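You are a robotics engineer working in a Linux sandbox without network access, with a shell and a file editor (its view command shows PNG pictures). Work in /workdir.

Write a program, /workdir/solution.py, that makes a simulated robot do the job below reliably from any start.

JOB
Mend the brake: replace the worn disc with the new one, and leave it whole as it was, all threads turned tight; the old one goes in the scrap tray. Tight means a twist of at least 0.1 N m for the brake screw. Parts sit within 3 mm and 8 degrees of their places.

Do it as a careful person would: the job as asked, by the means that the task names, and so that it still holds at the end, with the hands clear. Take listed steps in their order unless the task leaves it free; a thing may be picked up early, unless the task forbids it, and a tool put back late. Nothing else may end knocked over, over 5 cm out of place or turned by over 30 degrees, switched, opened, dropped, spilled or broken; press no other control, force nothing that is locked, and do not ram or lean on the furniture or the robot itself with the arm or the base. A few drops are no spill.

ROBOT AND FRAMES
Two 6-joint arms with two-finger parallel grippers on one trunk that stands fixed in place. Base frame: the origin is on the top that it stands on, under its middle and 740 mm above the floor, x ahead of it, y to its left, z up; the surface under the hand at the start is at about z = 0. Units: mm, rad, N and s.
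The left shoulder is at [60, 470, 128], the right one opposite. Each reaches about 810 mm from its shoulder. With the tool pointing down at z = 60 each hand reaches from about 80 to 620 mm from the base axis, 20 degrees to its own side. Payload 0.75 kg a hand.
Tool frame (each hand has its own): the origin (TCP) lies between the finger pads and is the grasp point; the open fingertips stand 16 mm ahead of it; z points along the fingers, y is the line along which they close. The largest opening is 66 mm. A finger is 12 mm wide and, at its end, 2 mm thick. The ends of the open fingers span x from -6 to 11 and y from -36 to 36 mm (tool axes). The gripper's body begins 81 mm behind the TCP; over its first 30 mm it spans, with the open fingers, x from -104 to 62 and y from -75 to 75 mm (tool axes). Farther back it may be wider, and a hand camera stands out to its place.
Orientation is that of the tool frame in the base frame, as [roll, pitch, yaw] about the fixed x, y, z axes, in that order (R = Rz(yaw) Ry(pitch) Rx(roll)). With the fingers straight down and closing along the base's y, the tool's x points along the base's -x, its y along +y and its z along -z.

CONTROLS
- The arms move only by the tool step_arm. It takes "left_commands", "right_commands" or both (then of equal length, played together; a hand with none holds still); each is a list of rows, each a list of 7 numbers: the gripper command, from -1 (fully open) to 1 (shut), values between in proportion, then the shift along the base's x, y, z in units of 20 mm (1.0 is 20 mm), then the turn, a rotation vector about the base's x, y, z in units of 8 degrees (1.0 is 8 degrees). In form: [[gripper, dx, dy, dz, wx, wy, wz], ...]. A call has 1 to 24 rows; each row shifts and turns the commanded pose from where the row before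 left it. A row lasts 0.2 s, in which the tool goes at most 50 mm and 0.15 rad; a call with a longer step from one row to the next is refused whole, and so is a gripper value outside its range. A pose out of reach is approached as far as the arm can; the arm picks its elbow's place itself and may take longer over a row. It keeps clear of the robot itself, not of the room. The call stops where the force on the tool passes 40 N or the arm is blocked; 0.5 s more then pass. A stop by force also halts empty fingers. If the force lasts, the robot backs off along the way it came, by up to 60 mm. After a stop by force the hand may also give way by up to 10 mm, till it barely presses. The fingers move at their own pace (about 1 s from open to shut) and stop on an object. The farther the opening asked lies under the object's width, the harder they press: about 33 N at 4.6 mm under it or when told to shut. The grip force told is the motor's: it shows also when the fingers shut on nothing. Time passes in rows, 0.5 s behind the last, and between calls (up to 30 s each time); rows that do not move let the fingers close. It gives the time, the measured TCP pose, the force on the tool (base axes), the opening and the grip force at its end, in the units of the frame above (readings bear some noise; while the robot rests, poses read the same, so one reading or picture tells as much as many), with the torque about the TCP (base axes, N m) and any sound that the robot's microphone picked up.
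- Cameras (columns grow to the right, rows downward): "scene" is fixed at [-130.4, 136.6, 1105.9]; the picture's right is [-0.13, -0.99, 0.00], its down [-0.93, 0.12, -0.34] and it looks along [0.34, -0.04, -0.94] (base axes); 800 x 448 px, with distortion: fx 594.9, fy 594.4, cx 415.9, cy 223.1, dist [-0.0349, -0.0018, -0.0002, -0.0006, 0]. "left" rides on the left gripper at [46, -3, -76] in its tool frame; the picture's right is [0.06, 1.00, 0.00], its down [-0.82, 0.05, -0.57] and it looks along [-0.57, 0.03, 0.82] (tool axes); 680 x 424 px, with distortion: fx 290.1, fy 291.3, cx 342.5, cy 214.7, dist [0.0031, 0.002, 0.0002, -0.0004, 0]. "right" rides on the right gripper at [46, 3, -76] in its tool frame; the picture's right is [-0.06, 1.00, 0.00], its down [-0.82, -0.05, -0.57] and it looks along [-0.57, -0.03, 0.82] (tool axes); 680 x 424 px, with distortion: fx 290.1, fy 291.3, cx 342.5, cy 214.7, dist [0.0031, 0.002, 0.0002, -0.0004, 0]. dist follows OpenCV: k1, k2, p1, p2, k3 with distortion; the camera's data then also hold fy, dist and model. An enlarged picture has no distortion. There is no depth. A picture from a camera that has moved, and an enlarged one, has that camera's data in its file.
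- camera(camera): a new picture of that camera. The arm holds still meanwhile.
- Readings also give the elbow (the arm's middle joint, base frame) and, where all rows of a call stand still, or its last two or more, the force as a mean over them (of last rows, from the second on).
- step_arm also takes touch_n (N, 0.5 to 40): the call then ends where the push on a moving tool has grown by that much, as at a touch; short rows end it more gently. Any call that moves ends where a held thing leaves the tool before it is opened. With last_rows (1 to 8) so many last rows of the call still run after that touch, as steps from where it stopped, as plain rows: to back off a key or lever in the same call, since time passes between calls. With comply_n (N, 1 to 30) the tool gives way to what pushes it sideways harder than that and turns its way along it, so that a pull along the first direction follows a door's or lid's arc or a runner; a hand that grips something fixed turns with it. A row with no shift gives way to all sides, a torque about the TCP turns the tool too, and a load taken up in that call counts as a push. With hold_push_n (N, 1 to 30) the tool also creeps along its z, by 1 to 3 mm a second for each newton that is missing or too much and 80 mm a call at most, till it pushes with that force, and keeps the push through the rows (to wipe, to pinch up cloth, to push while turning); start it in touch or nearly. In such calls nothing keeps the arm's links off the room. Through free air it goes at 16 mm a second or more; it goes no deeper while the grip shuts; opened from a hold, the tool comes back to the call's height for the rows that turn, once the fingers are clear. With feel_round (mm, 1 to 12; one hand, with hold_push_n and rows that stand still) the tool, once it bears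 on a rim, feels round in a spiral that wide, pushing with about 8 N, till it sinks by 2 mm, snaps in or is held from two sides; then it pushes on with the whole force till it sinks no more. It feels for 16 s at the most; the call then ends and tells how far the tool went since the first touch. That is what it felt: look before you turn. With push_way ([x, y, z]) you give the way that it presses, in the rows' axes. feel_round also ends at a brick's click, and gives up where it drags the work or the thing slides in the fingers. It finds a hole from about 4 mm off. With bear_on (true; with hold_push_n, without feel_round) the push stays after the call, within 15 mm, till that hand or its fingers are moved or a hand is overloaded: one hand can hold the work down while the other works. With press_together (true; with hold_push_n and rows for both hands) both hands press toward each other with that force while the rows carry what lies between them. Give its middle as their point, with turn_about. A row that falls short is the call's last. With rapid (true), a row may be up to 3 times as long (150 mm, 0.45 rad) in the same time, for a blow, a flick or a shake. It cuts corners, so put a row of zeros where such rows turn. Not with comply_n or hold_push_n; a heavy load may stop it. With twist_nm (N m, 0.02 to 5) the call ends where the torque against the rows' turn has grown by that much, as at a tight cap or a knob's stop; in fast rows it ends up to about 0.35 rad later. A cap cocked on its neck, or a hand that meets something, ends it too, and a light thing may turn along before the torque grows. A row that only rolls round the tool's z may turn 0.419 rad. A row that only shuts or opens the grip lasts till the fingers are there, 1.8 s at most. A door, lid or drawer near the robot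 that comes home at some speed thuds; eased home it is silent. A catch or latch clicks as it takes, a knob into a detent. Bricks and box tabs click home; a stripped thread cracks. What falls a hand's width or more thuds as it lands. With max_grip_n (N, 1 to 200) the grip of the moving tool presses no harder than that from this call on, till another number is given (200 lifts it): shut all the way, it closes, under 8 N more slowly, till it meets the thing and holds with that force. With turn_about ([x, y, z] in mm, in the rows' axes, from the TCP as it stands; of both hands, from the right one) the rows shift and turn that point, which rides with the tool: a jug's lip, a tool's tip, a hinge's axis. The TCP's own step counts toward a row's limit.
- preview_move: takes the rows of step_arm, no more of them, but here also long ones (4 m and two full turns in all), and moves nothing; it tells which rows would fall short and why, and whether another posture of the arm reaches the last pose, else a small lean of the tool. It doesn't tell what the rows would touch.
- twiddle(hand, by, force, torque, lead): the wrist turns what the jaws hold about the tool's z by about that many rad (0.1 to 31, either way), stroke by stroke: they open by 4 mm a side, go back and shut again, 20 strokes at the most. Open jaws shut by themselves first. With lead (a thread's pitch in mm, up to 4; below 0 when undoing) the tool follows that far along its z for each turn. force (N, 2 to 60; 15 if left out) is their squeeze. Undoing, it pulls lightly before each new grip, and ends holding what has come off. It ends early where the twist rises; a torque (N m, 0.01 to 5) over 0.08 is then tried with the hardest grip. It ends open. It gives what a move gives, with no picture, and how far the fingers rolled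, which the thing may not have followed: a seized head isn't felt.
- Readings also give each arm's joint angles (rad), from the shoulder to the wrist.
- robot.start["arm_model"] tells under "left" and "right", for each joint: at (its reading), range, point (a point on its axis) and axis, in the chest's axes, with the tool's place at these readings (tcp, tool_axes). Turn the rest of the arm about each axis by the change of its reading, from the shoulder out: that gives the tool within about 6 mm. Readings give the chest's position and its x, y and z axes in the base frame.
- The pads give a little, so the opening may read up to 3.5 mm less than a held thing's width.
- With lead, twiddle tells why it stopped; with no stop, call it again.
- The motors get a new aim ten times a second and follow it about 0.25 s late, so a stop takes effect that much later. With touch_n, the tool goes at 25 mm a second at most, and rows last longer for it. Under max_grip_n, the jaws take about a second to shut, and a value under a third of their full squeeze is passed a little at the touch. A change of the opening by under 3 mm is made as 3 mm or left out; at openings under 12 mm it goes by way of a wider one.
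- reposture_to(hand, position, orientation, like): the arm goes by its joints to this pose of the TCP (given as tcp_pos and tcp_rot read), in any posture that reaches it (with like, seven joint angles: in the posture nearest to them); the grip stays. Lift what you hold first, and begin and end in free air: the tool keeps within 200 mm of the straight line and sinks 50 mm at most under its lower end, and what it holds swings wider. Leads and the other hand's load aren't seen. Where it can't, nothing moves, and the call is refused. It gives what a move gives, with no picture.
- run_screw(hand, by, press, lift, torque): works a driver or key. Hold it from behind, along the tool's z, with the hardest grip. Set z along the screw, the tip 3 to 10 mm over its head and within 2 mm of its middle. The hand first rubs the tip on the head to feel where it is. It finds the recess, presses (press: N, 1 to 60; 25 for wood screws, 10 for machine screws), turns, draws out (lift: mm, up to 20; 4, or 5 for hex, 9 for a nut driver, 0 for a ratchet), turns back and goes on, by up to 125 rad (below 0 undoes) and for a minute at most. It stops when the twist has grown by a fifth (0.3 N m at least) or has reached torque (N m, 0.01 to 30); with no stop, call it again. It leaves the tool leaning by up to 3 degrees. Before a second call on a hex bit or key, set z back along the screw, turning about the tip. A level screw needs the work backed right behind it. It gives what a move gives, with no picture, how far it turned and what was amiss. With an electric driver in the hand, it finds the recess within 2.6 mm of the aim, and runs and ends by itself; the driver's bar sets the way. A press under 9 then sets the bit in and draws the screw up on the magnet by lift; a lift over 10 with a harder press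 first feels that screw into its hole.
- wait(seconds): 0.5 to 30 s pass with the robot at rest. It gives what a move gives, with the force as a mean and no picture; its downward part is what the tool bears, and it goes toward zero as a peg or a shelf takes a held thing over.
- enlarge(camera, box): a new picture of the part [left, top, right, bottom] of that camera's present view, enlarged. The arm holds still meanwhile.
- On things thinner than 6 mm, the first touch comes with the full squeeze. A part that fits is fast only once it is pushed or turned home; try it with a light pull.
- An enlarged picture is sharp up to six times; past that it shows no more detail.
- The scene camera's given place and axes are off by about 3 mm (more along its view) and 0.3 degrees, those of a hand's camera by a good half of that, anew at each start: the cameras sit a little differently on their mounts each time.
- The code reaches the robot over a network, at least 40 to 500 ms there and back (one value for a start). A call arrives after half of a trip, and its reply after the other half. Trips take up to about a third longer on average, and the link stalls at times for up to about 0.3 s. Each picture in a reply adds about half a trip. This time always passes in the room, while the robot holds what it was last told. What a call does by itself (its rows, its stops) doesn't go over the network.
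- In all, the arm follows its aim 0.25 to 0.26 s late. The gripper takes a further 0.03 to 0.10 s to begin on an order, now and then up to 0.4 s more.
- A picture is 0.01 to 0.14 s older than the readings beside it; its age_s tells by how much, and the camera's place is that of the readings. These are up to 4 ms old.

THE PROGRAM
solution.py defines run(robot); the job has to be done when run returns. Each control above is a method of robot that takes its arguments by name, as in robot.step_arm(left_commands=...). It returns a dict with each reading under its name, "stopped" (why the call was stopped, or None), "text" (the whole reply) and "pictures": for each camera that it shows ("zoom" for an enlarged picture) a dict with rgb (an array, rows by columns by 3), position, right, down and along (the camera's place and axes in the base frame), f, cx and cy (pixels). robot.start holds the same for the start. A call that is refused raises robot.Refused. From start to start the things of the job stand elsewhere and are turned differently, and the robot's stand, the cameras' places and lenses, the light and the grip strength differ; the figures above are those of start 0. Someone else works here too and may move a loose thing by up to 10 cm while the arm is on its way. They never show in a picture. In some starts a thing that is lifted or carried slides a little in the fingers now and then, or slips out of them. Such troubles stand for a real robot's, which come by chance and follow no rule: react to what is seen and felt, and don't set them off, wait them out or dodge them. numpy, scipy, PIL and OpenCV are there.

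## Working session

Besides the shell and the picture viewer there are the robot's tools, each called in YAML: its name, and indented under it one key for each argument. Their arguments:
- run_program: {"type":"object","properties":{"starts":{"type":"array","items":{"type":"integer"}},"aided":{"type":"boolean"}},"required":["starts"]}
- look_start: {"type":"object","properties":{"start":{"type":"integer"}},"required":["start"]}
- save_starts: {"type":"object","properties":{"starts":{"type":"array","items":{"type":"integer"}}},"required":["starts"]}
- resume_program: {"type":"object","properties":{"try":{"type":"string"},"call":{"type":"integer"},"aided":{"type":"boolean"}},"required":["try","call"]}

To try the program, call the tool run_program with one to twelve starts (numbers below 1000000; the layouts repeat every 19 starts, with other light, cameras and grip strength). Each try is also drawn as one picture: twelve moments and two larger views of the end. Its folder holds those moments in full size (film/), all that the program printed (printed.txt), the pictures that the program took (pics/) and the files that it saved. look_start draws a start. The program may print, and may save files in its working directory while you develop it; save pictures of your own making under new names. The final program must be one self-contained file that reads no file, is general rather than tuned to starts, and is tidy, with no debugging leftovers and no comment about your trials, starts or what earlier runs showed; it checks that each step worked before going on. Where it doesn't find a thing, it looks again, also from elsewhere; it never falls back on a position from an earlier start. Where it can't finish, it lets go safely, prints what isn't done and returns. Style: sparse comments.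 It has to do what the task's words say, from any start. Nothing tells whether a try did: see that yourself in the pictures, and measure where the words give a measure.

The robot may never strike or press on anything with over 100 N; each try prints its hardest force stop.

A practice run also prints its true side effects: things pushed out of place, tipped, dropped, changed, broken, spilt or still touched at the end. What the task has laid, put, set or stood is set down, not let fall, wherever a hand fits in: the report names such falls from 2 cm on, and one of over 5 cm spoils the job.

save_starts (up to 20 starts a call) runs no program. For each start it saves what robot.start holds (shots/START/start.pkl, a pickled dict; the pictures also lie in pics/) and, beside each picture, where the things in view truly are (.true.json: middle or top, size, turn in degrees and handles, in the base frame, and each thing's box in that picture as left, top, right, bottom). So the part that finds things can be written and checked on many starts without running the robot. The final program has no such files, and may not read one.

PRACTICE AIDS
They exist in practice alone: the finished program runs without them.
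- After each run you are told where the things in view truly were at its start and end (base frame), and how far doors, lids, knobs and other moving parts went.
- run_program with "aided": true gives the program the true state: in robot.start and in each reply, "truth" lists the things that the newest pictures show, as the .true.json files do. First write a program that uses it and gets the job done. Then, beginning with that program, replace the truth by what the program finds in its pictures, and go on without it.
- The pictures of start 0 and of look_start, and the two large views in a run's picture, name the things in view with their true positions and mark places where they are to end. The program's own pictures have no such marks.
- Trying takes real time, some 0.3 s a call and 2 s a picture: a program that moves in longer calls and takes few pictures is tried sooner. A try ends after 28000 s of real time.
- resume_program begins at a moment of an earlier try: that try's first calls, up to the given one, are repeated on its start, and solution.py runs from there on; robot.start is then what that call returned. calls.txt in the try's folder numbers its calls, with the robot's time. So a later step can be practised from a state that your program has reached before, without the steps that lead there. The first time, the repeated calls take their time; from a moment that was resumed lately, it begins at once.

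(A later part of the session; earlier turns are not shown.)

```bash
cd /workdir; ls runs | tail -14; d=$(ls -d runs/063_* | sed -n 2p); echo $d; grep -v "fit motor\|  driver\|    held" $d/log.txt | cut -c1-230 | sed -n 1,140p
```

```text
060_start9
061_start9
062_start0
062_start12
062_start13
062_start2
062_start6
062_start9
063_start1
063_start11
063_start12
063_start17
063_start2
063_start6
runs/063_start11
  fit driver 0.77 81 [220.77 312.39  28.98] [ 1.36 -0.33  4.98] [-0.62  2.22  8.96]
  fit new disc 0.20 25 [ 111.04 -243.28   13.67] [ -7.08 -19.76   3.67] [-7.25  9.3  20.44]
  fit new disc 0.99 148 [ 96.9  247.8    6.52] [ 1.19  1.07 -3.48] [-0.16 -0.26 23.99]
  fit tray 0.89 435 [ 112.06 -237.76   29.74] [-1.21  0.73  4.74] [-0.27  1.44 -1.01]
case 3
pick left [0. 0.] 35.0 10.0
  gripping [-0.06 -0.61  1.41] [-1.38 -0.68 -0.21] [-0.6  1.4  1.5]
  taking [-0.    0.02 -0.65] [-0.61 -0.41 -0.55] roll -13
saved set at 66 t 98.9
      truth (([264.0, -47.0, 96.0], -45.0, 0), ([240.0, -23.0, 52.0], -45.0))
hover tip [-0.63  0.32  7.47] lean 0.6 101.4 [  2.99 -18.02 -11.1    1.86  -1.67  -2.43]
   touch [ 0.06  1.3  -0.2 ] [-3.2 -5.9  3.6]
TURNED tip [ 2.98  4.21 -0.92] F [-0.8 -0.2 20.2] tw 0.13 q6 -2.89 w 22.6 True False 107.1
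      truth (([264.0, -47.0, 97.0], -114.0, 0), ([240.0, -23.0, 52.0], -45.0))
hover tip [-0.69  0.46  7.27] lean 0.9 113.0 [  3.07 -20.23  -8.69   0.39  -2.59  -3.94]
   touch [-1.18 -1.34  0.4 ] [-4.3 -7.5  2.9]
TURNED tip [ 1.26  1.84 -2.17] F [-3.1 -4.9 17.4] tw 0.12 q6 -2.88 w 22.1 True False 118.6
      truth (([264.0, -47.0, 97.0], 156.0, 0), ([240.0, -23.0, 52.0], -45.0))
hover tip [-0.25 -0.56  8.15] lean 1.4 125.3 [  2.93 -20.8   -8.22   2.21  -4.67  -4.93]
   touch [-0.59  1.35 -0.97] [-2.9 -4.3  2.6]
TURNED tip [-0.13  2.05 -1.46] F [ 0.   0.9 20.9] tw 0.09 q6 -2.88 w 22.1 True False 131.0
      truth (([264.0, -47.0, 98.0], 66.0, 0), ([240.0, -23.0, 52.0], -45.0))
hover tip [-0.09 -0.49  7.49] lean 0.4 139.4 [  0.33 -21.16  -9.31   2.11  -3.26  -4.79]
   touch [ 0.08  1.62 -1.15] [-0.2 -0.3  4.8]
TURNED tip [ 1.39  1.32 -2.14] F [-2.  -1.5 14.2] tw 0.07 q6 -2.88 w 22.1 True False 145.1
      truth (([264.0, -47.0, 99.0], -25.0, 0), ([240.0, -23.0, 52.0], -45.0))
hover tip [-0.21 -0.71  8.25] lean 0.5 149.6 [  0.33 -21.16  -9.32   2.12  -3.27  -4.79]
   touch [ 0.24  1.62 -0.45] [ 0.  -0.6  6.1]
TURNED tip [ 1.01  0.95 -1.26] F [-2.3 -4.6 15.2] tw 0.10 q6 -2.88 w 22.1 True False 155.8
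      truth (([264.0, -47.0, 100.0], -115.0, 0), ([240.0, -23.0, 52.0], -45.0))
hover tip [-0.61  0.42  8.28] lean 0.7 161.7 [  0.33 -18.32 -12.68   0.01  -2.11  -6.22]
   touch [ 0.39  1.74 -0.88] [-4.2 -5.4  2.9]
   fwd (([264.0, -47.0, 100.0], -61.0, 0), ([240.0, -23.0, 52.0], -45.0))
   back tw -0.08 (([264.0, -47.0, 100.0], -105.0, 0), ([240.0, -23.0, 52.0], -45.0))
   slow 0.14 0.25 None q6 -2.78 []
TURNED tip [ 1.96  1.91 -1.88] F [-3.2 -6.1 14.2] tw 0.13 q6 -2.78 w 22.1 True False 176.5
      truth (([264.0, -47.0, 100.0], 144.0, 0), ([240.0, -23.0, 52.0], -45.0))
hover tip [ 0.82 -0.13  7.8 ] lean 0.8 182.3 [  0.16 -20.54  -9.26   1.59  -3.42  -9.48]
   touch [-0.08  0.71 -0.56] [-2.7 -3.1  2.5]
   fwd (([264.0, -47.0, 100.0], 139.0, 0), ([240.0, -23.0, 52.0], -45.0))
   back tw -0.08 (([264.0, -47.0, 100.0], 73.0, 0), ([240.0, -23.0, 52.0], -45.0))
   slow 0.14 0.25 None q6 -2.80 []
TURNED tip [ 1.2   1.42 -3.61] F [-2.8 -4.7 14.4] tw 0.12 q6 -2.80 w 25.4 True False 197.3
      truth (([264.0, -47.0, 100.0], 4.0, 0), ([240.0, -23.0, 52.0], -45.0))
hover tip [-0.01  0.85  9.38] lean 0.9 201.7 [  0.16 -20.55  -9.26   1.62  -3.45  -9.48]
   touch [-0.5   1.65 -2.67] [-2.  -2.8  2.1]
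   slow 0.14 0.25 stopped in row 10 (right hand): the torque grew by the amount asked; the commanded pose is now the measured one q6 1.84 ['stopped in row 10 (right hand): the torque grew by the amount asked; the commanded pose is
TURNED tip [-3.9   2.08 -3.77] F [-3.5 -5.3 -5.2] tw -0.10 q6 1.84 w 25.7 True True 207.2
      truth (([264.0, -47.0, 100.0], -9.0, 0), ([240.0, -23.0, 52.0], -45.0))
hover tip [-0.49 -0.61  8.47] lean 0.5 215.2 [  0.22 -21.63 -16.4    0.14   3.9   -5.33]
   touch [-0.24 -0.25 -1.9 ] [-1.1 -0.4  5.4]
   fwd (([264.0, -47.0, 100.0], -7.0, 0), ([240.0, -23.0, 52.0], -45.0))
   back tw -0.09 (([264.0, -47.0, 100.0], -50.0, 0), ([240.0, -23.0, 52.0], -45.0))
   slow 0.14 0.25 None q6 -2.80 []
TURNED tip [-0.03 -1.61 -3.61] F [-0.4  0.2 10.8] tw 0.09 q6 -2.80 w 25.9 True False 230.4
      truth (([264.0, -48.0, 100.0], -150.0, 0), ([240.0, -23.0, 52.0], -45.0))
hover tip [-0.04  0.57  9.07] lean 0.3 237.9 [  0.37 -24.04 -10.55  -0.56   1.77  -4.34]
   touch [-0.67 -1.35 -3.86] [-3.1 -5.8  0.8]
   slow 0.14 0.25 stopped in row 8 (right hand): the torque grew by the amount asked; the commanded pose is now the measured one q6 2.03 ['stopped in row 8 (right hand): the torque grew by the amount asked; the commanded pose is n
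TURNED tip [ 0.24 -0.95 -4.54] F [ 0.9 -0.4 -0.7] tw -0.08 q6 2.03 w 25.9 True True 242.4
      truth (([264.0, -47.0, 100.0], -167.0, 0), ([240.0, -23.0, 52.0], -45.0))
hover tip [ 0.63 -0.31  7.13] lean 0.6 246.9 [  0.22 -21.74 -14.28   0.02   3.5   -4.54]
   touch [ 0.15 -0.84 -2.3 ] [0.5 2.  7.4]
   fwd (([264.0, -47.0, 100.0], -164.0, 0), ([240.0, -23.0, 52.0], -45.0))
   back tw -0.13 (([264.0, -47.0, 100.0], 108.0, 0), ([240.0, -23.0, 52.0], -45.0))
   slow 0.14 0.25 None q6 -2.83 []
TURNED tip [-3.83 -3.68 -3.39] F [-1.5  0.5 12.3] tw 0.09 q6 -2.83 w 22.6 True False 263.7
      truth (([264.0, -47.0, 100.0], 55.0, 0), ([240.0, -23.0, 52.0], -45.0))
RISE [0.02 0.03 3.28] 0.58 22 ([264.0, -47.0, 100.0], 55.0, 0) 273.8
       unsettled [ 0.1  -0.33 -0.19] [-0.28  0.13 -0.09]
hover tip [-0.1   0.33  8.19] lean 0.3 295.6 [  0.12 -18.45 -17.25   0.92   4.51  -2.25]
   touch [-0.51 -1.56 -5.64] [-4.1 -7.5 -1.5]
TURNED tip [-0.26 -1.11 -6.58] F [-2.6 -5.7 12.6] tw -0.07 q6 2.88 w 22.3 True False 301.2
      truth (([264.0, -47.0, 99.0], 87.0, 0), ([240.0, -23.0, 52.0], -45.0))
hover tip [-0.48 -0.4   6.42] lean 0.8 308.7 [  0.39 -20.29 -10.58   0.85   0.92   1.5 ]
   touch [-1.13 -0.6  -2.13] [-1.8 -3.3  3.5]
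TURNED tip [ 0.19  2.27 -3.39] F [-0.8 -2.6 14.4] tw -0.08 q6 2.88 w 22.3 True False 314.4
      truth (([264.0, -47.0, 98.0], 116.0, 0), ([240.0, -23.0, 52.0], -45.0))
hover tip [-0.3   0.79 10.26] lean 0.4 321.9 [  0.63 -19.07 -11.91   1.97   0.98   7.79]
   touch [-0.37 -0.69 -4.73] [-4.2 -7.2 -2. ]
TURNED tip [ 0.04 -0.83 -6.71] F [-0.5 -0.6 14.5] tw -0.05 q6 2.88 w 22.3 True False 327.5
      truth (([264.0, -47.0, 97.0], 178.0, 0), ([240.0, -23.0, 52.0], -45.0))
       unsettled [2.06 1.46 1.48] [ 0.77 -0.86 -0.04]
hover tip [-2.06 -1.46  6.52] lean 1.2 337.6 [  0.55 -21.7   -8.48   2.15   1.18   5.91]
   touch [-2.92 -1.48 -2.27] [-2.1 -4.2  3.3]
      truth (([264.0, -47.0, 97.0], 179.0, 0), ([240.0, -23.0, 52.0], -45.0))
hover tip [ 0.52 -0.56  8.98] lean 0.0 342.2 [  0.53 -21.61  -8.27   3.21   0.37   3.55]
   touch [-0.97 -1.18 -2.58] [-4.5 -8.2  0.7]
  step -2.73 lag 0.016 tw -0.04 w 22.3 F [-0.2 -0.5 19.3] z -2.7 (([264.0, -47.0, 97.0], 179.0, 0), ([240.0, -23.0, 52.0], -45.0)) []
  step -2.53 lag 0.014 tw -0.06 w 22.3 F [-0.4 -1.  19.5] z -2.7  []
  step -2.33 lag 0.020 tw -0.06 w 22.3 F [-0.6 -3.1 15.4] z -2.7  []
  step -2.13 lag 0.019 tw -0.09 w 22.3 F [ 2.5  4.2 22.2] z -2.8  []
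  step -1.93 lag 0.015 tw -0.06 w 22.3 F [ 0.8  1.2 14.7] z -3.1 (([264.0, -47.0, 97.0], -178.0, 0), ([240.0, -23.0, 52.0], -45.0)) []
  step -1.73 lag 0.016 tw -0.11 w 22.3 F [ 1.1 -0.5 19.7] z -3.8  []
  step -1.53 lag 0.014 tw -0.08 w 22.3 F [ 2.   2.9 21.3] z -3.8  []
  step -1.33 lag 0.016 tw -0.08 w 22.3 F [-0.5 -2.3 18.5] z -3.9  []
  step -1.12 lag 0.012 tw -0.06 w 22.3 F [-0.1 -0.3 20.1] z -4.0 (([264.0, -47.0, 97.0], 136.0, 0), ([240.0, -23.0, 52.0], -45.0)) []
  step -0.92 lag 0.011 tw -0.10 w 22.3 F [-2.1 -4.9 15.5] z -4.1  []
  step -0.72 lag 0.011 tw -0.06 w 22.3 F [ 0.7 -0.7 19.2] z -4.1  []
  step -0.53 lag 0.015 tw -0.05 w 22.3 F [ 0.1  1.7 20.5] z -4.2  []
  step -0.33 lag 0.016 tw -0.09 w 22.3 F [ 2.5  3.1 22.5] z -4.2 (([264.0, -47.0, 97.0], 91.0, 0), ([240.0, -23.0, 52.0], -45.0)) []
  step -0.13 lag 0.018 tw -0.08 w 22.3 F [-0.5 -0.6 18.8] z -4.3  []
  step 0.07 lag 0.020 tw -0.07 w 22.3 F [-2.8 -4.5 16.5] z -4.3  []
  step 0.27 lag 0.019 tw -0.05 w 22.3 F [-1.3 -3.4 17.5] z -4.4  []
  step 0.47 lag 0.014 tw -0.06 w 22.3 F [ 0.4  2.3 20.9] z -4.3 (([264.0, -47.0, 97.0], 45.0, 0), ([240.0, -23.0, 52.0], -45.0)) []
  step 0.67 lag 0.019 tw -0.07 w 22.6 F [-1.3 -2.3 18.5] z -4.4  []
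  step 0.87 lag 0.018 tw -0.03 w 22.6 F [-2.4 -5.  16.4] z -4.5  []
  step 1.07 lag 0.018 tw -0.05 w 22.6 F [-2.3 -4.7 15.3] z -4.3  []
  step 1.27 lag 0.018 tw -0.10 w 22.6 F [ 0.6  0.5 20.3] z -4.3 (([264.0, -47.0, 97.0], -1.0, 0), ([240.0, -23.0, 52.0], -45.0)) []
  step 1.47 lag 0.015 tw -0.05 w 22.6 F [-0.1 -0.1 16.9] z -4.3  []
  step 1.67 lag 0.019 tw -0.08 w 22.6 F [-0.1  0.1 17.6] z -4.3  []
  step 1.87 lag 0.016 tw -0.11 w 22.6 F [ 0.2  2.3 18.7] z -4.4  []
  step 2.07 lag 0.016 tw -0.12 w 22.6 F [-1.  -2.2 15.4] z -4.4 (([264.0, -47.0, 97.0], -47.0, 0), ([240.0, -23.0, 52.0], -45.0)) []
  step 2.27 lag 0.018 tw -0.13 w 22.6 F [-1.4 -2.6 15.4] z -4.3  []
  step 2.47 lag 0.017 tw -0.10 w 22.6 F [ 2.1  3.5 18.9] z -4.4  []
  step 2.67 lag 0.020 tw -0.10 w 22.6 F [-1.2 -3.4 14.8] z -4.4  []
  step 2.87 lag 0.018 tw -0.08 w 22.6 F [ 0.9 -0.1 17.8] z -4.4 (([264.0, -47.0, 97.0], -92.0, 0), ([240.0, -23.0, 52.0], -45.0)) []
TURNED tip [-0.84 -3.15 -4.37] F [ 0.9 -0.1 17.8] tw -0.08 q6 2.87 w 22.6 True False 370.3
      truth (([264.0, -47.0, 97.0], -90.0, 0), ([240.0, -23.0, 52.0], -45.0))
hover tip [-0.39 -0.17  8.71] lean 0.2 377.4 [  0.62 -15.96 -14.3    2.56   3.63   5.76]
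   touch [-1.01 -0.17 -0.58] [-1.7 -1.4  7.3]
  step -2.71 lag 0.016 tw -0.03 w 22.6 F [ 0.3 -0.7 17.9] z -0.5 (([264.0, -47.0, 97.0], -101.0, 0), ([240.0, -23.0, 52.0], -45.0)) []
  step -2.51 lag 0.015 tw -0.08 w 22.6 F [-0.6 -0.8 17.2] z -0.5  []
  step -2.31 lag 0.011 tw -0.08 w 22.6 F [ 0.   1.  17.9] z -0.6  []
  step -2.11 lag 0.014 tw -0.09 w 22.6 F [ 0.5  1.1 17.1] z -0.8  []
  step -1.91 lag 0.015 tw -0.08 w 22.6 F [-1.3 -2.8 14.3] z -0.8 (([264.0, -47.0, 96.0], -147.0, 0), ([240.0, -23.0, 52.0], -45.0)) []
  step -1.71 lag 0.013 tw -0.12 w 22.6 F [-3.7 -4.6 13.5] z -0.7  []
  step -1.51 lag 0.015 tw -0.08 w 22.6 F [-2.3 -5.4 13.9] z -0.9  []
  step -1.31 lag 0.012 tw -0.10 w 22.6 F [ 0.2  2.3 17.6] z -0.9  []
  step -1.11 lag 0.014 tw -0.05 w 22.6 F [-0.3 -0.7 14.4] z -0.9 (([264.0, -47.0, 96.0], 167.0, 0), ([240.0, -23.0, 52.0], -45.0)) []
  step -0.91 lag 0.017 tw -0.08 w 22.6 F [ 3.2  4.4 18.7] z -1.1  []
  step -0.72 lag 0.019 tw -0.09 w 22.6 F [-1.5 -2.9 12.5] z -1.1  []
  step -0.51 lag 0.015 tw -0.12 w 22.6 F [-0.4  0.3 14.2] z -1.0  []
  step -0.31 lag 0.018 tw -0.07 w 22.6 F [ 1.8  2.4 15.7] z -1.0 (([264.0, -47.0, 96.0], 121.0, 0), ([240.0, -23.0, 52.0], -45.0)) []
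  step -0.11 lag 0.015 tw -0.10 w 22.6 F [-0.4 -2.6 14.1] z -1.2  []
  step 0.09 lag 0.015 tw -0.12 w 22.6 F [ 3.7  5.1 18.9] z -1.1  []
  step 0.29 lag 0.011 tw -0.10 w 22.6 F [-1.6 -3.8 13.5] z -1.2  []
  step 0.49 lag 0.017 tw -0.08 w 22.6 F [-0.2 -3.2 14.2] z -1.2 (([264.0, -47.0, 96.0], 76.0, 0), ([240.0, -23.0, 52.0], -45.0)) []
  step 0.69 lag 0.014 tw -0.09 w 22.6 F [-0.7 -2.2 14.6] z -1.2  []
  step 0.89 lag 0.015 tw -0.09 w 22.6 F [ 0.1 -2.6 14.5] z -1.3  []
```

```bash
cd /workdir; grep -n "saved\|TROUBLE" runs/062_start9/log.txt; awk '/saved step3/{f=1} f' runs/062_start9/log.txt | cut -c1-220 | head -70; tail -40 runs/062_start9/printed.txt | cut -c1-250
```

```text
8:saved step1 at 20 t 32.3
181:TROUBLE undoing the screws the motor is not where it was 416.6
230:saved step2 at 309 t 547.4
240:saved step3 at 343 t 610.9
260:TROUBLE taking the cover off the cover was not set down 663.9
284:saved step4 at 391 t 688.5
286:TROUBLE putting the worn disc in the scrap tray the worn disc is out of reach 688.5
316:TROUBLE putting the worn disc in the scrap tray the motor is not where it was 738.2
saved step3 at 343 t 610.9
plan cover 0.98 right lean 24 cam [-0.75  0.52  0.41] [119.99   2.48  88.  ]
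plan cover 1.79 right lean 24 cam [-0.75  0.52  0.41] [ 168. -120.    8.]
plan cover 1.79 right lean 24 cam [-0.75  0.52  0.41] [ 168. -120.    8.]
  fit motor 0.92 583 [119.4    2.1   90.08] [-0.59 -0.38  0.08] [ 0.06  0.01 -0.45]
  fit motor 0.80 630 [120.5    1.88  90.09] [ 0.51 -0.6   0.09] [ 0.13  0.1  -0.31]
take cover [-0.5  -1.61 -0.69] [-0.02  0.36  0.04] [ 0.1 -1.7  1.4] 639.6
   gripped 49.4 [-0.06 -1.08 -0.27] [0.17 0.26 0.01] [-0.25 -1.4   4.45]
   lifted [ 0.16  0.97 -4.2 ] [ 0.7  -0.11  0.24] [-0.5  2.9 -7.4]
  fit cover 0.57 137 [118.98   4.74 130.34] [0.34 1.44 0.72] [ 0.53 -7.34  3.02]
  fit cover 0.96 226 [117.77   4.97 128.82] [-0.87  1.67 -0.8 ] [  3.63 -16.06   2.7 ]
   down [  0.97  -2.49 -13.43] [-1.  -1.8 -0.8]
   down [  0.71  -3.49 -11.35] [-0.6 -0.2  0.9]
   down [ 0.24 -3.5  -9.46] [-0.3  1.5  0.4]
   down [ 0.06 -3.61 -6.86] [-0.4 -0.6  0.8]
   down [ 0.29 -3.3  -4.36] [0.7 0.4 0.1]
   down [ 0.11 -3.5  -1.57] [-0.3  1.   0.8]
   down [-0.16 -3.71  0.62] [-0.6 -0.2  0.7]
   down [ 0.09 -2.79  3.42] [-0.9 -0.2 -0.2]
   down [-0.32 -3.62  5.21] [-1.7  0.4  0.4]
TROUBLE taking the cover off the cover was not set down 663.9
Traceback (most recent call last):
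  File "solution.py", line 1747, in work
    step()
    ~~~~^^
  File "solution.py", line 1696, in open
    self.put_aside(self.cover)
    ~~~~~~~~~~~~~~^^^^^^^^^^^^
  File "solution.py", line 1565, in put_aside
    return self.set_down(*self.take(part, goals))
           ~~~~~~~~~~~~~^^^^^^^^^^^^^^^^^^^^^^^^^
  File "solution.py", line 1559, in set_down
    raise Failed(f"the {part.name} was not set down")
<run_path>.Failed: the cover was not set down
   down [ -0.04  -2.8  -12.05] [ 0.1 -0.8  0.4]
   down [ 0.24 -2.35 -9.37] [0.5 1.4 1. ]
   down [-0.03 -2.44 -6.77] [-0.8  0.7  0.1]
   down [-0.31 -2.54 -4.08] [0.5 0.5 0. ]
   down [-0.15 -1.88 -0.77] [0.1 1.2 0.3]
   down [-0.43 -2.14  1.03] [0.2 0.3 0.6]
   down [-0.09 -2.86  4.19] [ 0.3  1.6 -0.2]
   down [-0.21 -2.32  6.89] [-0.6  0.3  0.4]
   down [-0.28 -2.56  8.17] [-0.6 -1.7  3.6]
  fit motor 0.64 283 [110.14   9.95  94.98] [20.15  7.47  4.98] [   0.04   -0.54 -179.98]
saved step4 at 391 t 688.5
plan worn disc inf
TROUBLE putting the worn disc in the scrap tray the worn disc is out of reach 688.5
Traceback (most recent call last):
  File "solution.py", line 1747, in work
    step()
    ~~~~^^
  File "solution.py", line 1700, in discard
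    self.scrap(self.worn)
    ~~~~~~~~~~^^^^^^^^^^^
  File "solution.py", line 1569, in scrap
    arm, G = self.take(part, [self.tray.T @ flat(0, 0, 8, a) for a in np.radians(range(0, 360, 20))])
             ~~~~~~~~~^^^^^^^^^^^^^^^^^^^^^^^^^^^^^^^^^^^^^^^^^^^^^^^^^^^^^^^^^^^^^^^^^^^^^^^^^^^^^^^
  File "solution.py", line 1505, in take
    raise Failed(f"the {part.name} is out of reach")
<run_path>.Failed: the worn disc is out of reach
   down [ -1.39  -1.49 -10.32] [1.2 0.4 0.2]
   down [-0.98 -0.61 -6.54] [ 0.  -0.6 -0.1]
   down [-1.37 -1.06 -4.34] [ 0.6 -0.2  0.1]
   down [-1.05 -0.61 -0.32] [0.1 0.5 0.5]
   down [-1.79 -0.95  2.95] [ 1.1  0.2 -0.5]
   down [-1.35 -0.85  5.93] [0.7 0.8 0.6]
   down [-1.39 -1.1   8.43] [-0.7  0.9  4.9]
   down [-1.39 -1.1   8.43] [-0.1 -2.8 10.7]
  fit cover 0.90 181 [ 169.13 -118.16   -4.37] [-0.28  0.78 -3.94] [0.69 0.25 0.17]
  fit motor 0.64 280 [110.52   9.66  94.76] [20.52  7.18  4.76] [-0.37 -0.05  0.15]
saved step1 at 20 t 32.3
undoing the screws: the motor is not where it was
saved step2 at 309 t 547.4
saved step3 at 343 t 610.9
taking the cover off: the cover was not set down
saved step4 at 391 t 688.5
putting the worn disc in the scrap tray: the worn disc is out of reach
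putting the worn disc in the scrap tray: the motor is not where it was
Traceback (most recent call last):
  File "solution.py", line 1789, in run
    left = job.work()
  File "solution.py", line 1747, in work
    step()
    ~~~~^^
  File "solution.py", line 1700, in discard
    self.scrap(self.worn)
    ~~~~~~~~~~^^^^^^^^^^^
  File "solution.py", line 1569, in scrap
    arm, G = self.take(part, [self.tray.T @ flat(0, 0, 8, a) for a in np.radians(range(0, 360, 20))])
             ~~~~~~~~~^^^^^^^^^^^^^^^^^^^^^^^^^^^^^^^^^^^^^^^^^^^^^^^^^^^^^^^^^^^^^^^^^^^^^^^^^^^^^^^
  File "solution.py", line 1515, in take
    self.see_part(arm, part, 0)
    ~~~~~~~~~~~~~^^^^^^^^^^^^^^
  File "solution.py", line 1479, in see_part
    return self.sight(arm, reach)
           ~~~~~~~~~~^^^^^^^^^^^^
  File "solution.py", line 1060, in sight
    return self.align(arm, arm.picture(marks, 1.05 + reach / 60), reach)
           ~~~~~~~~~~^^^^^^^^^^^^^^^^^^^^^^^^^^^^^^^^^^^^^^^^^^^^^^^^^^^
  File "solution.py", line 1056, in align
    raise Failed("the motor is not where it was")
<run_path>.Failed: the motor is not where it was
```

```bash
cd /workdir; for s in 0 2 6 12 13; do echo "== $s"; grep -n "saved\|TROUBLE\|take \|gripped\|lifted" runs/062_start$s/log.txt | cut -c1-200; done
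```

```text
== 0
9:saved step1 at 21 t 35.5
191:TROUBLE undoing the screws the driver was missed 522.5
222:TROUBLE undoing the screws the driver was missed 583.0
246:TROUBLE undoing the screws the driver was missed 642.1
270:TROUBLE undoing the screws the driver was missed 704.1
== 2
9:saved step1 at 25 t 41.7
92:TROUBLE undoing the screws the driver is not where it should be 254.1
157:TROUBLE undoing the screws stopped in row 13 (right hand): the force on the tool passed its limit at 40 N (the readings are from after the stop); the commanded pose is now the measured one 372.5
242:TROUBLE undoing the screws the motor is not where it was 495.9
265:TROUBLE undoing the screws the motor is not where it was 520.8
== 6
8:saved step1 at 20 t 29.1
94:TROUBLE undoing the screws the driver was missed 221.6
126:TROUBLE undoing the screws the driver was missed 282.3
150:TROUBLE undoing the screws the driver was missed 329.9
174:TROUBLE undoing the screws the driver was missed 377.4
== 12
8:saved step1 at 31 t 60.8
130:saved step2 at 193 t 318.6
137:take new disc [ 1.08 -0.68 -1.04] [ 0.43 -0.32  0.1 ] [-0.7 -0.2  2.6] 351.0
138:   gripped 44.7 [ 0.32 -0.42 -0.49] [ 0.65 -0.09  0.01] [-0.52 -1.75  2.59]
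139:   lifted [ 0.95  3.3  -9.75] [ 0.47 -0.15  0.04] [ 0.2 -0.2 -4.7]
154:saved step3 at 267 t 440.7
160:take cover [-0.61  0.48  2.04] [-0.68 -0.06  0.01] [-0.2  1.9  1.8] 462.0
161:   gripped 49.3 [-0.52 -0.06  2.65] [-0.84 -0.03  0.02] [-1.21  4.09  0.61]
162:   lifted [ 0.36 -0.27 -5.04] [-0.57 -0.19  0.01] [ 0.1 -1.2 -7.7]
171:saved step4 at 296 t 484.9
175:take worn disc [ 0.52 -0.49  0.13] [-0.87 -0.22 -0.06] [-0.3  1.2  1.4] 496.3
176:   gripped 44.7 [ 0.31 -0.08  0.22] [-0.86 -0.14 -0.06] [ 0.59 -0.17  4.29]
177:   lifted [ 0.34 -2.67 -8.5 ] [-0.91 -0.13  0.03] [-0.8 -0.6 -4. ]
187:saved step5 at 324 t 529.3
192:take new disc [-0.55  0.22 -0.02] [-0.29  0.   -0.05] [0.7 0.3 1.3] 549.6
193:   gripped 44.7 [-0.3   1.47 -0.18] [-0.01 -0.07  0.06] [-0.64 -0.91  3.45]
194:   lifted [  2.36   4.39 -11.09] [ 0.84 -0.4   0.14] [ 0.4 -0.6 -4.5]
230:saved step6 at 382 t 597.5
236:take cover [-0.82  0.29  0.34] [-0.17 -0.87  0.1 ] [-1.  -1.   1.4] 625.4
237:   gripped 49.3 [-0.39  0.05  0.46] [-0.3  -0.96  0.05] [-2.24  0.22  3.69]
238:   lifted [  4.49  -2.74 -10.91] [-0.03 -0.17  0.07] [ 0.4  0.1 -8. ]
278:saved step7 at 433 t 663.5
482:saved step8 at 743 t 1123.9
491:saved step9 at 785 t 1189.0
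== 13
9:saved step1 at 25 t 41.6
144:saved step2 at 202 t 321.4
155:saved step3 at 235 t 379.4
161:take cover [0.75 0.35 0.8 ] [-0.36 -0.28  0.13] [-1.   2.4  2.3] 406.3
162:   gripped 49.3 [0.35 0.05 1.48] [-0.52 -0.31  0.24] [-1.14  3.53  1.4 ]
163:   lifted [ 0.02 -0.09 -4.11] [-0.4  -0.05 -0.02] [-0.8 -4.2 -8.4]
174:TROUBLE taking the cover off the cover was not set down 429.5
198:saved step4 at 283 t 449.9
200:TROUBLE putting the worn disc in the scrap tray the worn disc is out of reach 449.9
226:TROUBLE putting the worn disc in the scrap tray the worn disc is out of reach 476.6
252:TROUBLE putting the worn disc in the scrap tray the worn disc is out of reach 504.0
```

```bash
cd /workdir; cat dev/dv.py | head -60; ls runs/062_start9/pics | tail -30 | tr '\n' ' '; echo; sed -n 296,310p runs/062_start12/calls.txt | cut -c1-150; ls runs/062_start12/pics | awk -F_ '$1>290 && $1<320' | tr '\n' ' '; cat runs/062_start12/pics/$(ls runs/062_start12/pics | grep true | sed -n 5p) 2>/dev/null | head -c 600
```

```text
import sys,json,glob,pickle,os
sys.path.insert(0,'/workdir/dev')
import numpy as np, cv2
from PIL import Image
np.set_printoptions(precision=2,suppress=True,linewidth=170)
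def loadpic(f):
    f=f.replace('.png','').replace('.json','')
    d=json.load(open(f+'.json')); d['rgb']=np.array(Image.open(f+'.png').convert('RGB')); return d
def draw(V,view,items,scale=1):
    im=cv2.resize(view.rgb,None,fx=scale,fy=scale,interpolation=cv2.INTER_CUBIC)
    cols=[(255,0,0),(255,0,255),(0,255,255),(255,255,0),(0,0,255)]
    for j,(T,body) in enumerate(items):
        X,uv,n,o=V.edge_points(view,T,body,[x for k,x in enumerate(items) if k!=j],gap=4)
        for u in ((uv+.5)*scale-.5).round().astype(int): im[u[1],u[0]]=cols[j%5]; im[u[1],min(u[0]+1,im.shape[1]-1)]=cols[j%5]
    return im
def mont(ims,n=2,w=700,f='/workdir/pics/v.png'):
    h=int(max(i.shape[0]*w/i.shape[1] for i in ims))
    out=np.zeros((h*((len(ims)+n-1)//n),w*n,3),np.uint8)
    for k,i in enumerate(ims):
        x=cv2.resize(i,(w,int(i.shape[0]*w/i.shape[1])),interpolation=cv2.INTER_AREA) if i.shape[1]!=w else i
        out[(k//n)*h:(k//n)*h+x.shape[0],(k%n)*w:(k%n+1)*w]=x
    Image.fromarray(out).save(f)
def fitdims(V,mk,d,keys,sets,reach=3,iters=4,verbose=True):
    """sets: list of [views, T]; joint fit of dims and poses by finite differences on matched edges"""
    from scipy.optimize import least_squares
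    for it in range(iters):
        body=mk(d); data=[]
        for S in sets:
            S[1],s,c=V.fit_pose(S[0],body,S[1],(10,10,10,4,4,5),(reach,),pivot=(0,0,90))
            rows,r,J,w=V.fit_pose.last
            cols=[]
            for k in keys:
                d2=dict(d);d2[k]+=0.1;b2=mk(d2);col=[]
                for view,C,X,found,normal,trust,owner in rows:
                    Tc=V.inv(C)@S[1];uv=view.project(V.apply(Tc,X));dd=np.zeros(len(X))
                    for i in np.unique(owner):
                        if body[i].points.shape==b2[i].points.shape and np.allclose(body[i].points,b2[i].points): continue
                        def sd(piece):
                            L=view.project(V.apply(Tc,piece.outline(Tc))).astype(np.float32)
                            return np.array([cv2.pointPolygonTest(L,(float(a),float(b)),True) for a,b in uv[owner==i]]),L.mean(0)
                        a,c0=sd(body[i]);b,_=sd(b2[i])
                        dd[owner==i]=(b-a)/0.1*np.sign(((uv[owner==i]-c0)*normal[owner==i]).sum(1))
                    col.append(dd)
                cols.append(np.concatenate(col))
            data.append((J,np.array(cols).T,r,w,s))
        H=np.eye(len(keys))*0.5;g=np.zeros(len(keys))
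        for J,K,r,w,s in data:
            A=np.linalg.inv(J.T@(J*w[:,None])+np.eye(6)*1e-3);B=J.T@(K*w[:,None])
            H+=K.T@(K*w[:,None])-B.T@A@B;g+=K.T@(w*r)-B.T@A@(J.T@(w*r))
        dl=np.linalg.solve(H,g)
        for k,x in zip(keys,dl): d[k]=d[k]+x
    if verbose: print(' '.join(f"{k}={d[k]:.2f}±{e:.2f}" for k,e in zip(keys,np.sqrt(np.diag(np.linalg.inv(H))))),np.array([x[4] for x in data]))
def bundle(V,mk,d,sets,reaches=(8,5,3,2),free=(0,1,2,3,4,5),sd=None):
    """d: dict of dims; sets: list of [view, C, T, others]; joint least squares on distances to the projected outlines"""
    from scipy.optimize import least_squares
    keys=list(d); x0=np.array([d[k] for k in keys],float); free=list(free)
    for reach in reaches:
        body=mk(d); data=[]
        for v,C,T,others in sets:
            X,uv,n,o=V.edge_points(v,V.inv(C)@T,body,[(V.inv(C)@To,b) for To,b in others]); off,st=V.nearest_edges(v,uv,n,reach)
384_left.json 384_left.png 391_right.json 391_right.png 395_zoom.json 395_zoom.png 397_zoom.json 397_zoom.png 406_zoom.json 406_zoom.png 435_scene.json 435_scene.png 436_zoom.json 436_zoom.png 437_scene.json 437_scene.png 451_zoom.json 451_zoom.png 454_scene.json 454_scene.png 455_zoom.json 455_zoom.png 456_scene.json 456_scene.png 457_zoom.json 457_zoom.png 461_zoom.json 461_zoom.png 463_zoom.json 463_zoom.png 
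296 485.1 s enlarge
297 489.5 s step_arm
298 490.4 s step_arm
299 490.5 s enlarge
300 492.4 s step_arm
301 492.5 s enlarge
302 494.1 s step_arm
303 494.9 s step_arm
304 496.3 s step_arm
305 497.9 s step_arm
306 499.5 s step_arm
307 501.3 s step_arm
308 501.4 s enlarge
309 507.0 s step_arm
310 512.4 s step_arm
292_right.json 292_right.png 301_right.json 301_right.png 309_left.json 309_left.png 312_zoom.json 312_zoom.png 314_zoom.json 314_zoom.png 
```

```bash
cd /workdir; cat dev/mont.py; for s in 12 13; do ls runs/062_start$s/pics/*.png | xargs -n1 basename | tr '\n' ' ' | tail -c 900; echo; done; python dev/mont.py runs/062_start9/pics/461_zoom.png runs/062_start9/pics/463_zoom.png runs/062_start12/pics/312_zoom.png runs/062_start12/pics/314_zoom.png
```

```text
import sys,glob
from PIL import Image,ImageDraw
fs=[]
for a in sys.argv[2:]: fs+=sorted(glob.glob(a))
n=int(sys.argv[1]); w=1500//n if n>1 else 1200; 
ims=[Image.open(f).convert('RGB') for f in fs]
h=int(w*424/680)
im=Image.new('RGB',(w*n,h*((len(fs)+n-1)//n)))
for i,(f,x) in enumerate(zip(fs,ims)):
    s=min(w/x.width,h/x.height)
    x=x.resize((int(x.width*s),int(x.height*s)),Image.LANCZOS);ImageDraw.Draw(x).text((3,3),f.split('/')[-1],fill=(255,255,0))
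    im.paste(x,((i%n)*w,(i//n)*h))
im.save('/workdir/pics/v.png')
png 435_zoom.png 446_zoom.png 450_zoom.png 453_zoom.png 455_zoom.png 464_zoom.png 465_zoom.png 467_zoom.png 470_zoom.png 478_zoom.png 485_right.png 488_right.png 494_right.png 498_right.png 503_left.png 507_left.png 513_left.png 519_left.png 529_left.png 535_zoom.png 536_left.png 538_zoom.png 548_zoom.png 554_zoom.png 561_zoom.png 572_zoom.png 573_left.png 575_zoom.png 581_zoom.png 590_zoom.png 599_zoom.png 608_zoom.png 615_zoom.png 625_zoom.png 635_zoom.png 647_zoom.png 654_zoom.png 660_zoom.png 673_zoom.png 676_zoom.png 679_zoom.png 680_left.png 682_zoom.png 687_left.png 691_right.png 696_right.png 706_right.png 709_right.png 713_left.png 716_left.png 719_left.png 722_left.png 732_left.png 738_zoom.png 739_left.png 741_zoom.png 750_zoom.png 756_zoom.png 762_zoom.png 772_zoom.png 778_zoom.png 789_zoom.png 798_zoom.png 802_left.png 807_right.png 811_right.png 826_right.png 838_right.png 
ight.png 000_scene.png 003_scene.png 004_zoom.png 008_zoom.png 015_zoom.png 019_scene.png 020_zoom.png 021_scene.png 022_zoom.png 023_zoom.png 024_zoom.png 029_left.png 030_zoom.png 034_left.png 036_left.png 043_left.png 048_left.png 053_right.png 057_right.png 064_right.png 068_right.png 082_right.png 087_zoom.png 088_right.png 091_zoom.png 101_zoom.png 109_zoom.png 116_zoom.png 122_zoom.png 133_zoom.png 136_zoom.png 137_right.png 139_zoom.png 150_zoom.png 159_zoom.png 160_right.png 162_zoom.png 170_zoom.png 178_zoom.png 186_zoom.png 193_zoom.png 204_zoom.png 207_zoom.png 208_right.png 210_zoom.png 221_zoom.png 231_zoom.png 240_right.png 244_left.png 247_left.png 260_left.png 269_left.png 276_left.png 280_zoom.png 282_zoom.png 291_zoom.png 320_scene.png 321_zoom.png 322_scene.png 337_scene.png 338_zoom.png 339_scene.png 340_zoom.png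 355_scene.png 356_zoom.png 357_scene.png 358_zoom.png Traceback (most recent call last):
  File "/workdir/dev/mont.py", line 5, in <module>
    n=int(sys.argv[1]); w=1500//n if n>1 else 1200;
ValueError: invalid literal for int() with base 10: 'runs/062_start9/pics/461_zoom.png'
```

View /workdir/pics/v.png

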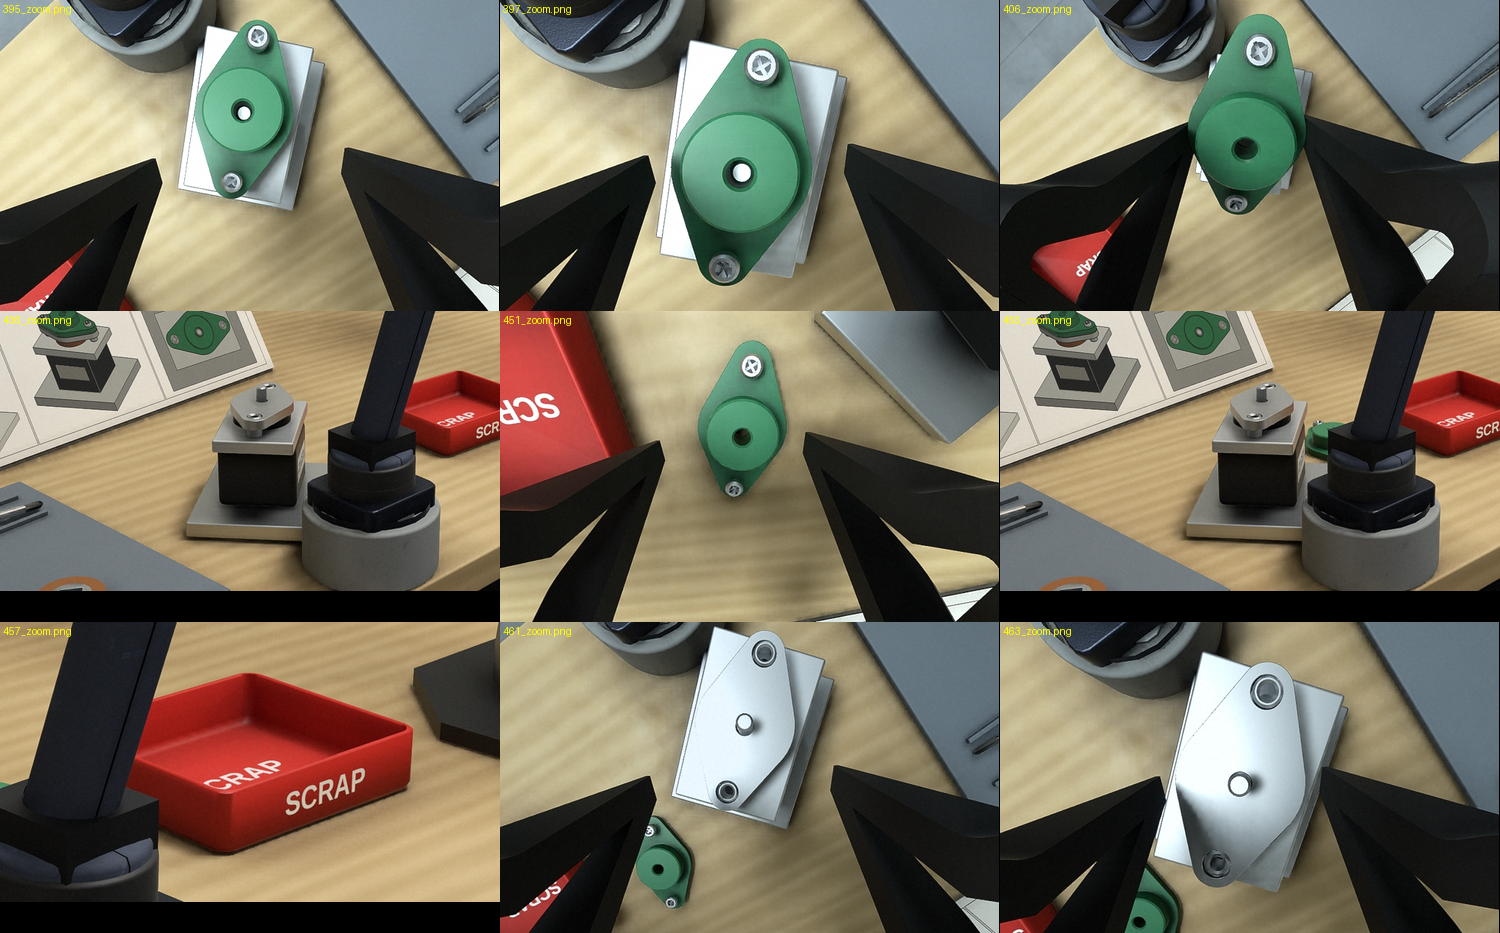

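```bash
cd /workdir; ls runs/062_start12/pics/*.png | xargs -n1 basename | awk -F_ '$1>330 && $1<400' | tr '\n' ' '; python dev/mont.py 3 runs/062_start9/pics/461_zoom.png 'runs/062_start12/pics/34[0-9]_zoom.png' 'runs/062_start12/pics/35[0-9]_zoom.png' 'runs/062_start13/pics/3[25][18]_zoom.png'
```

```text
335_zoom.png 339_zoom.png 341_zoom.png 348_zoom.png 353_left.png 365_zoom.png 370_zoom.png 372_zoom.png 383_zoom.png 387_zoom.png 392_zoom.png 397_zoom.png 
```

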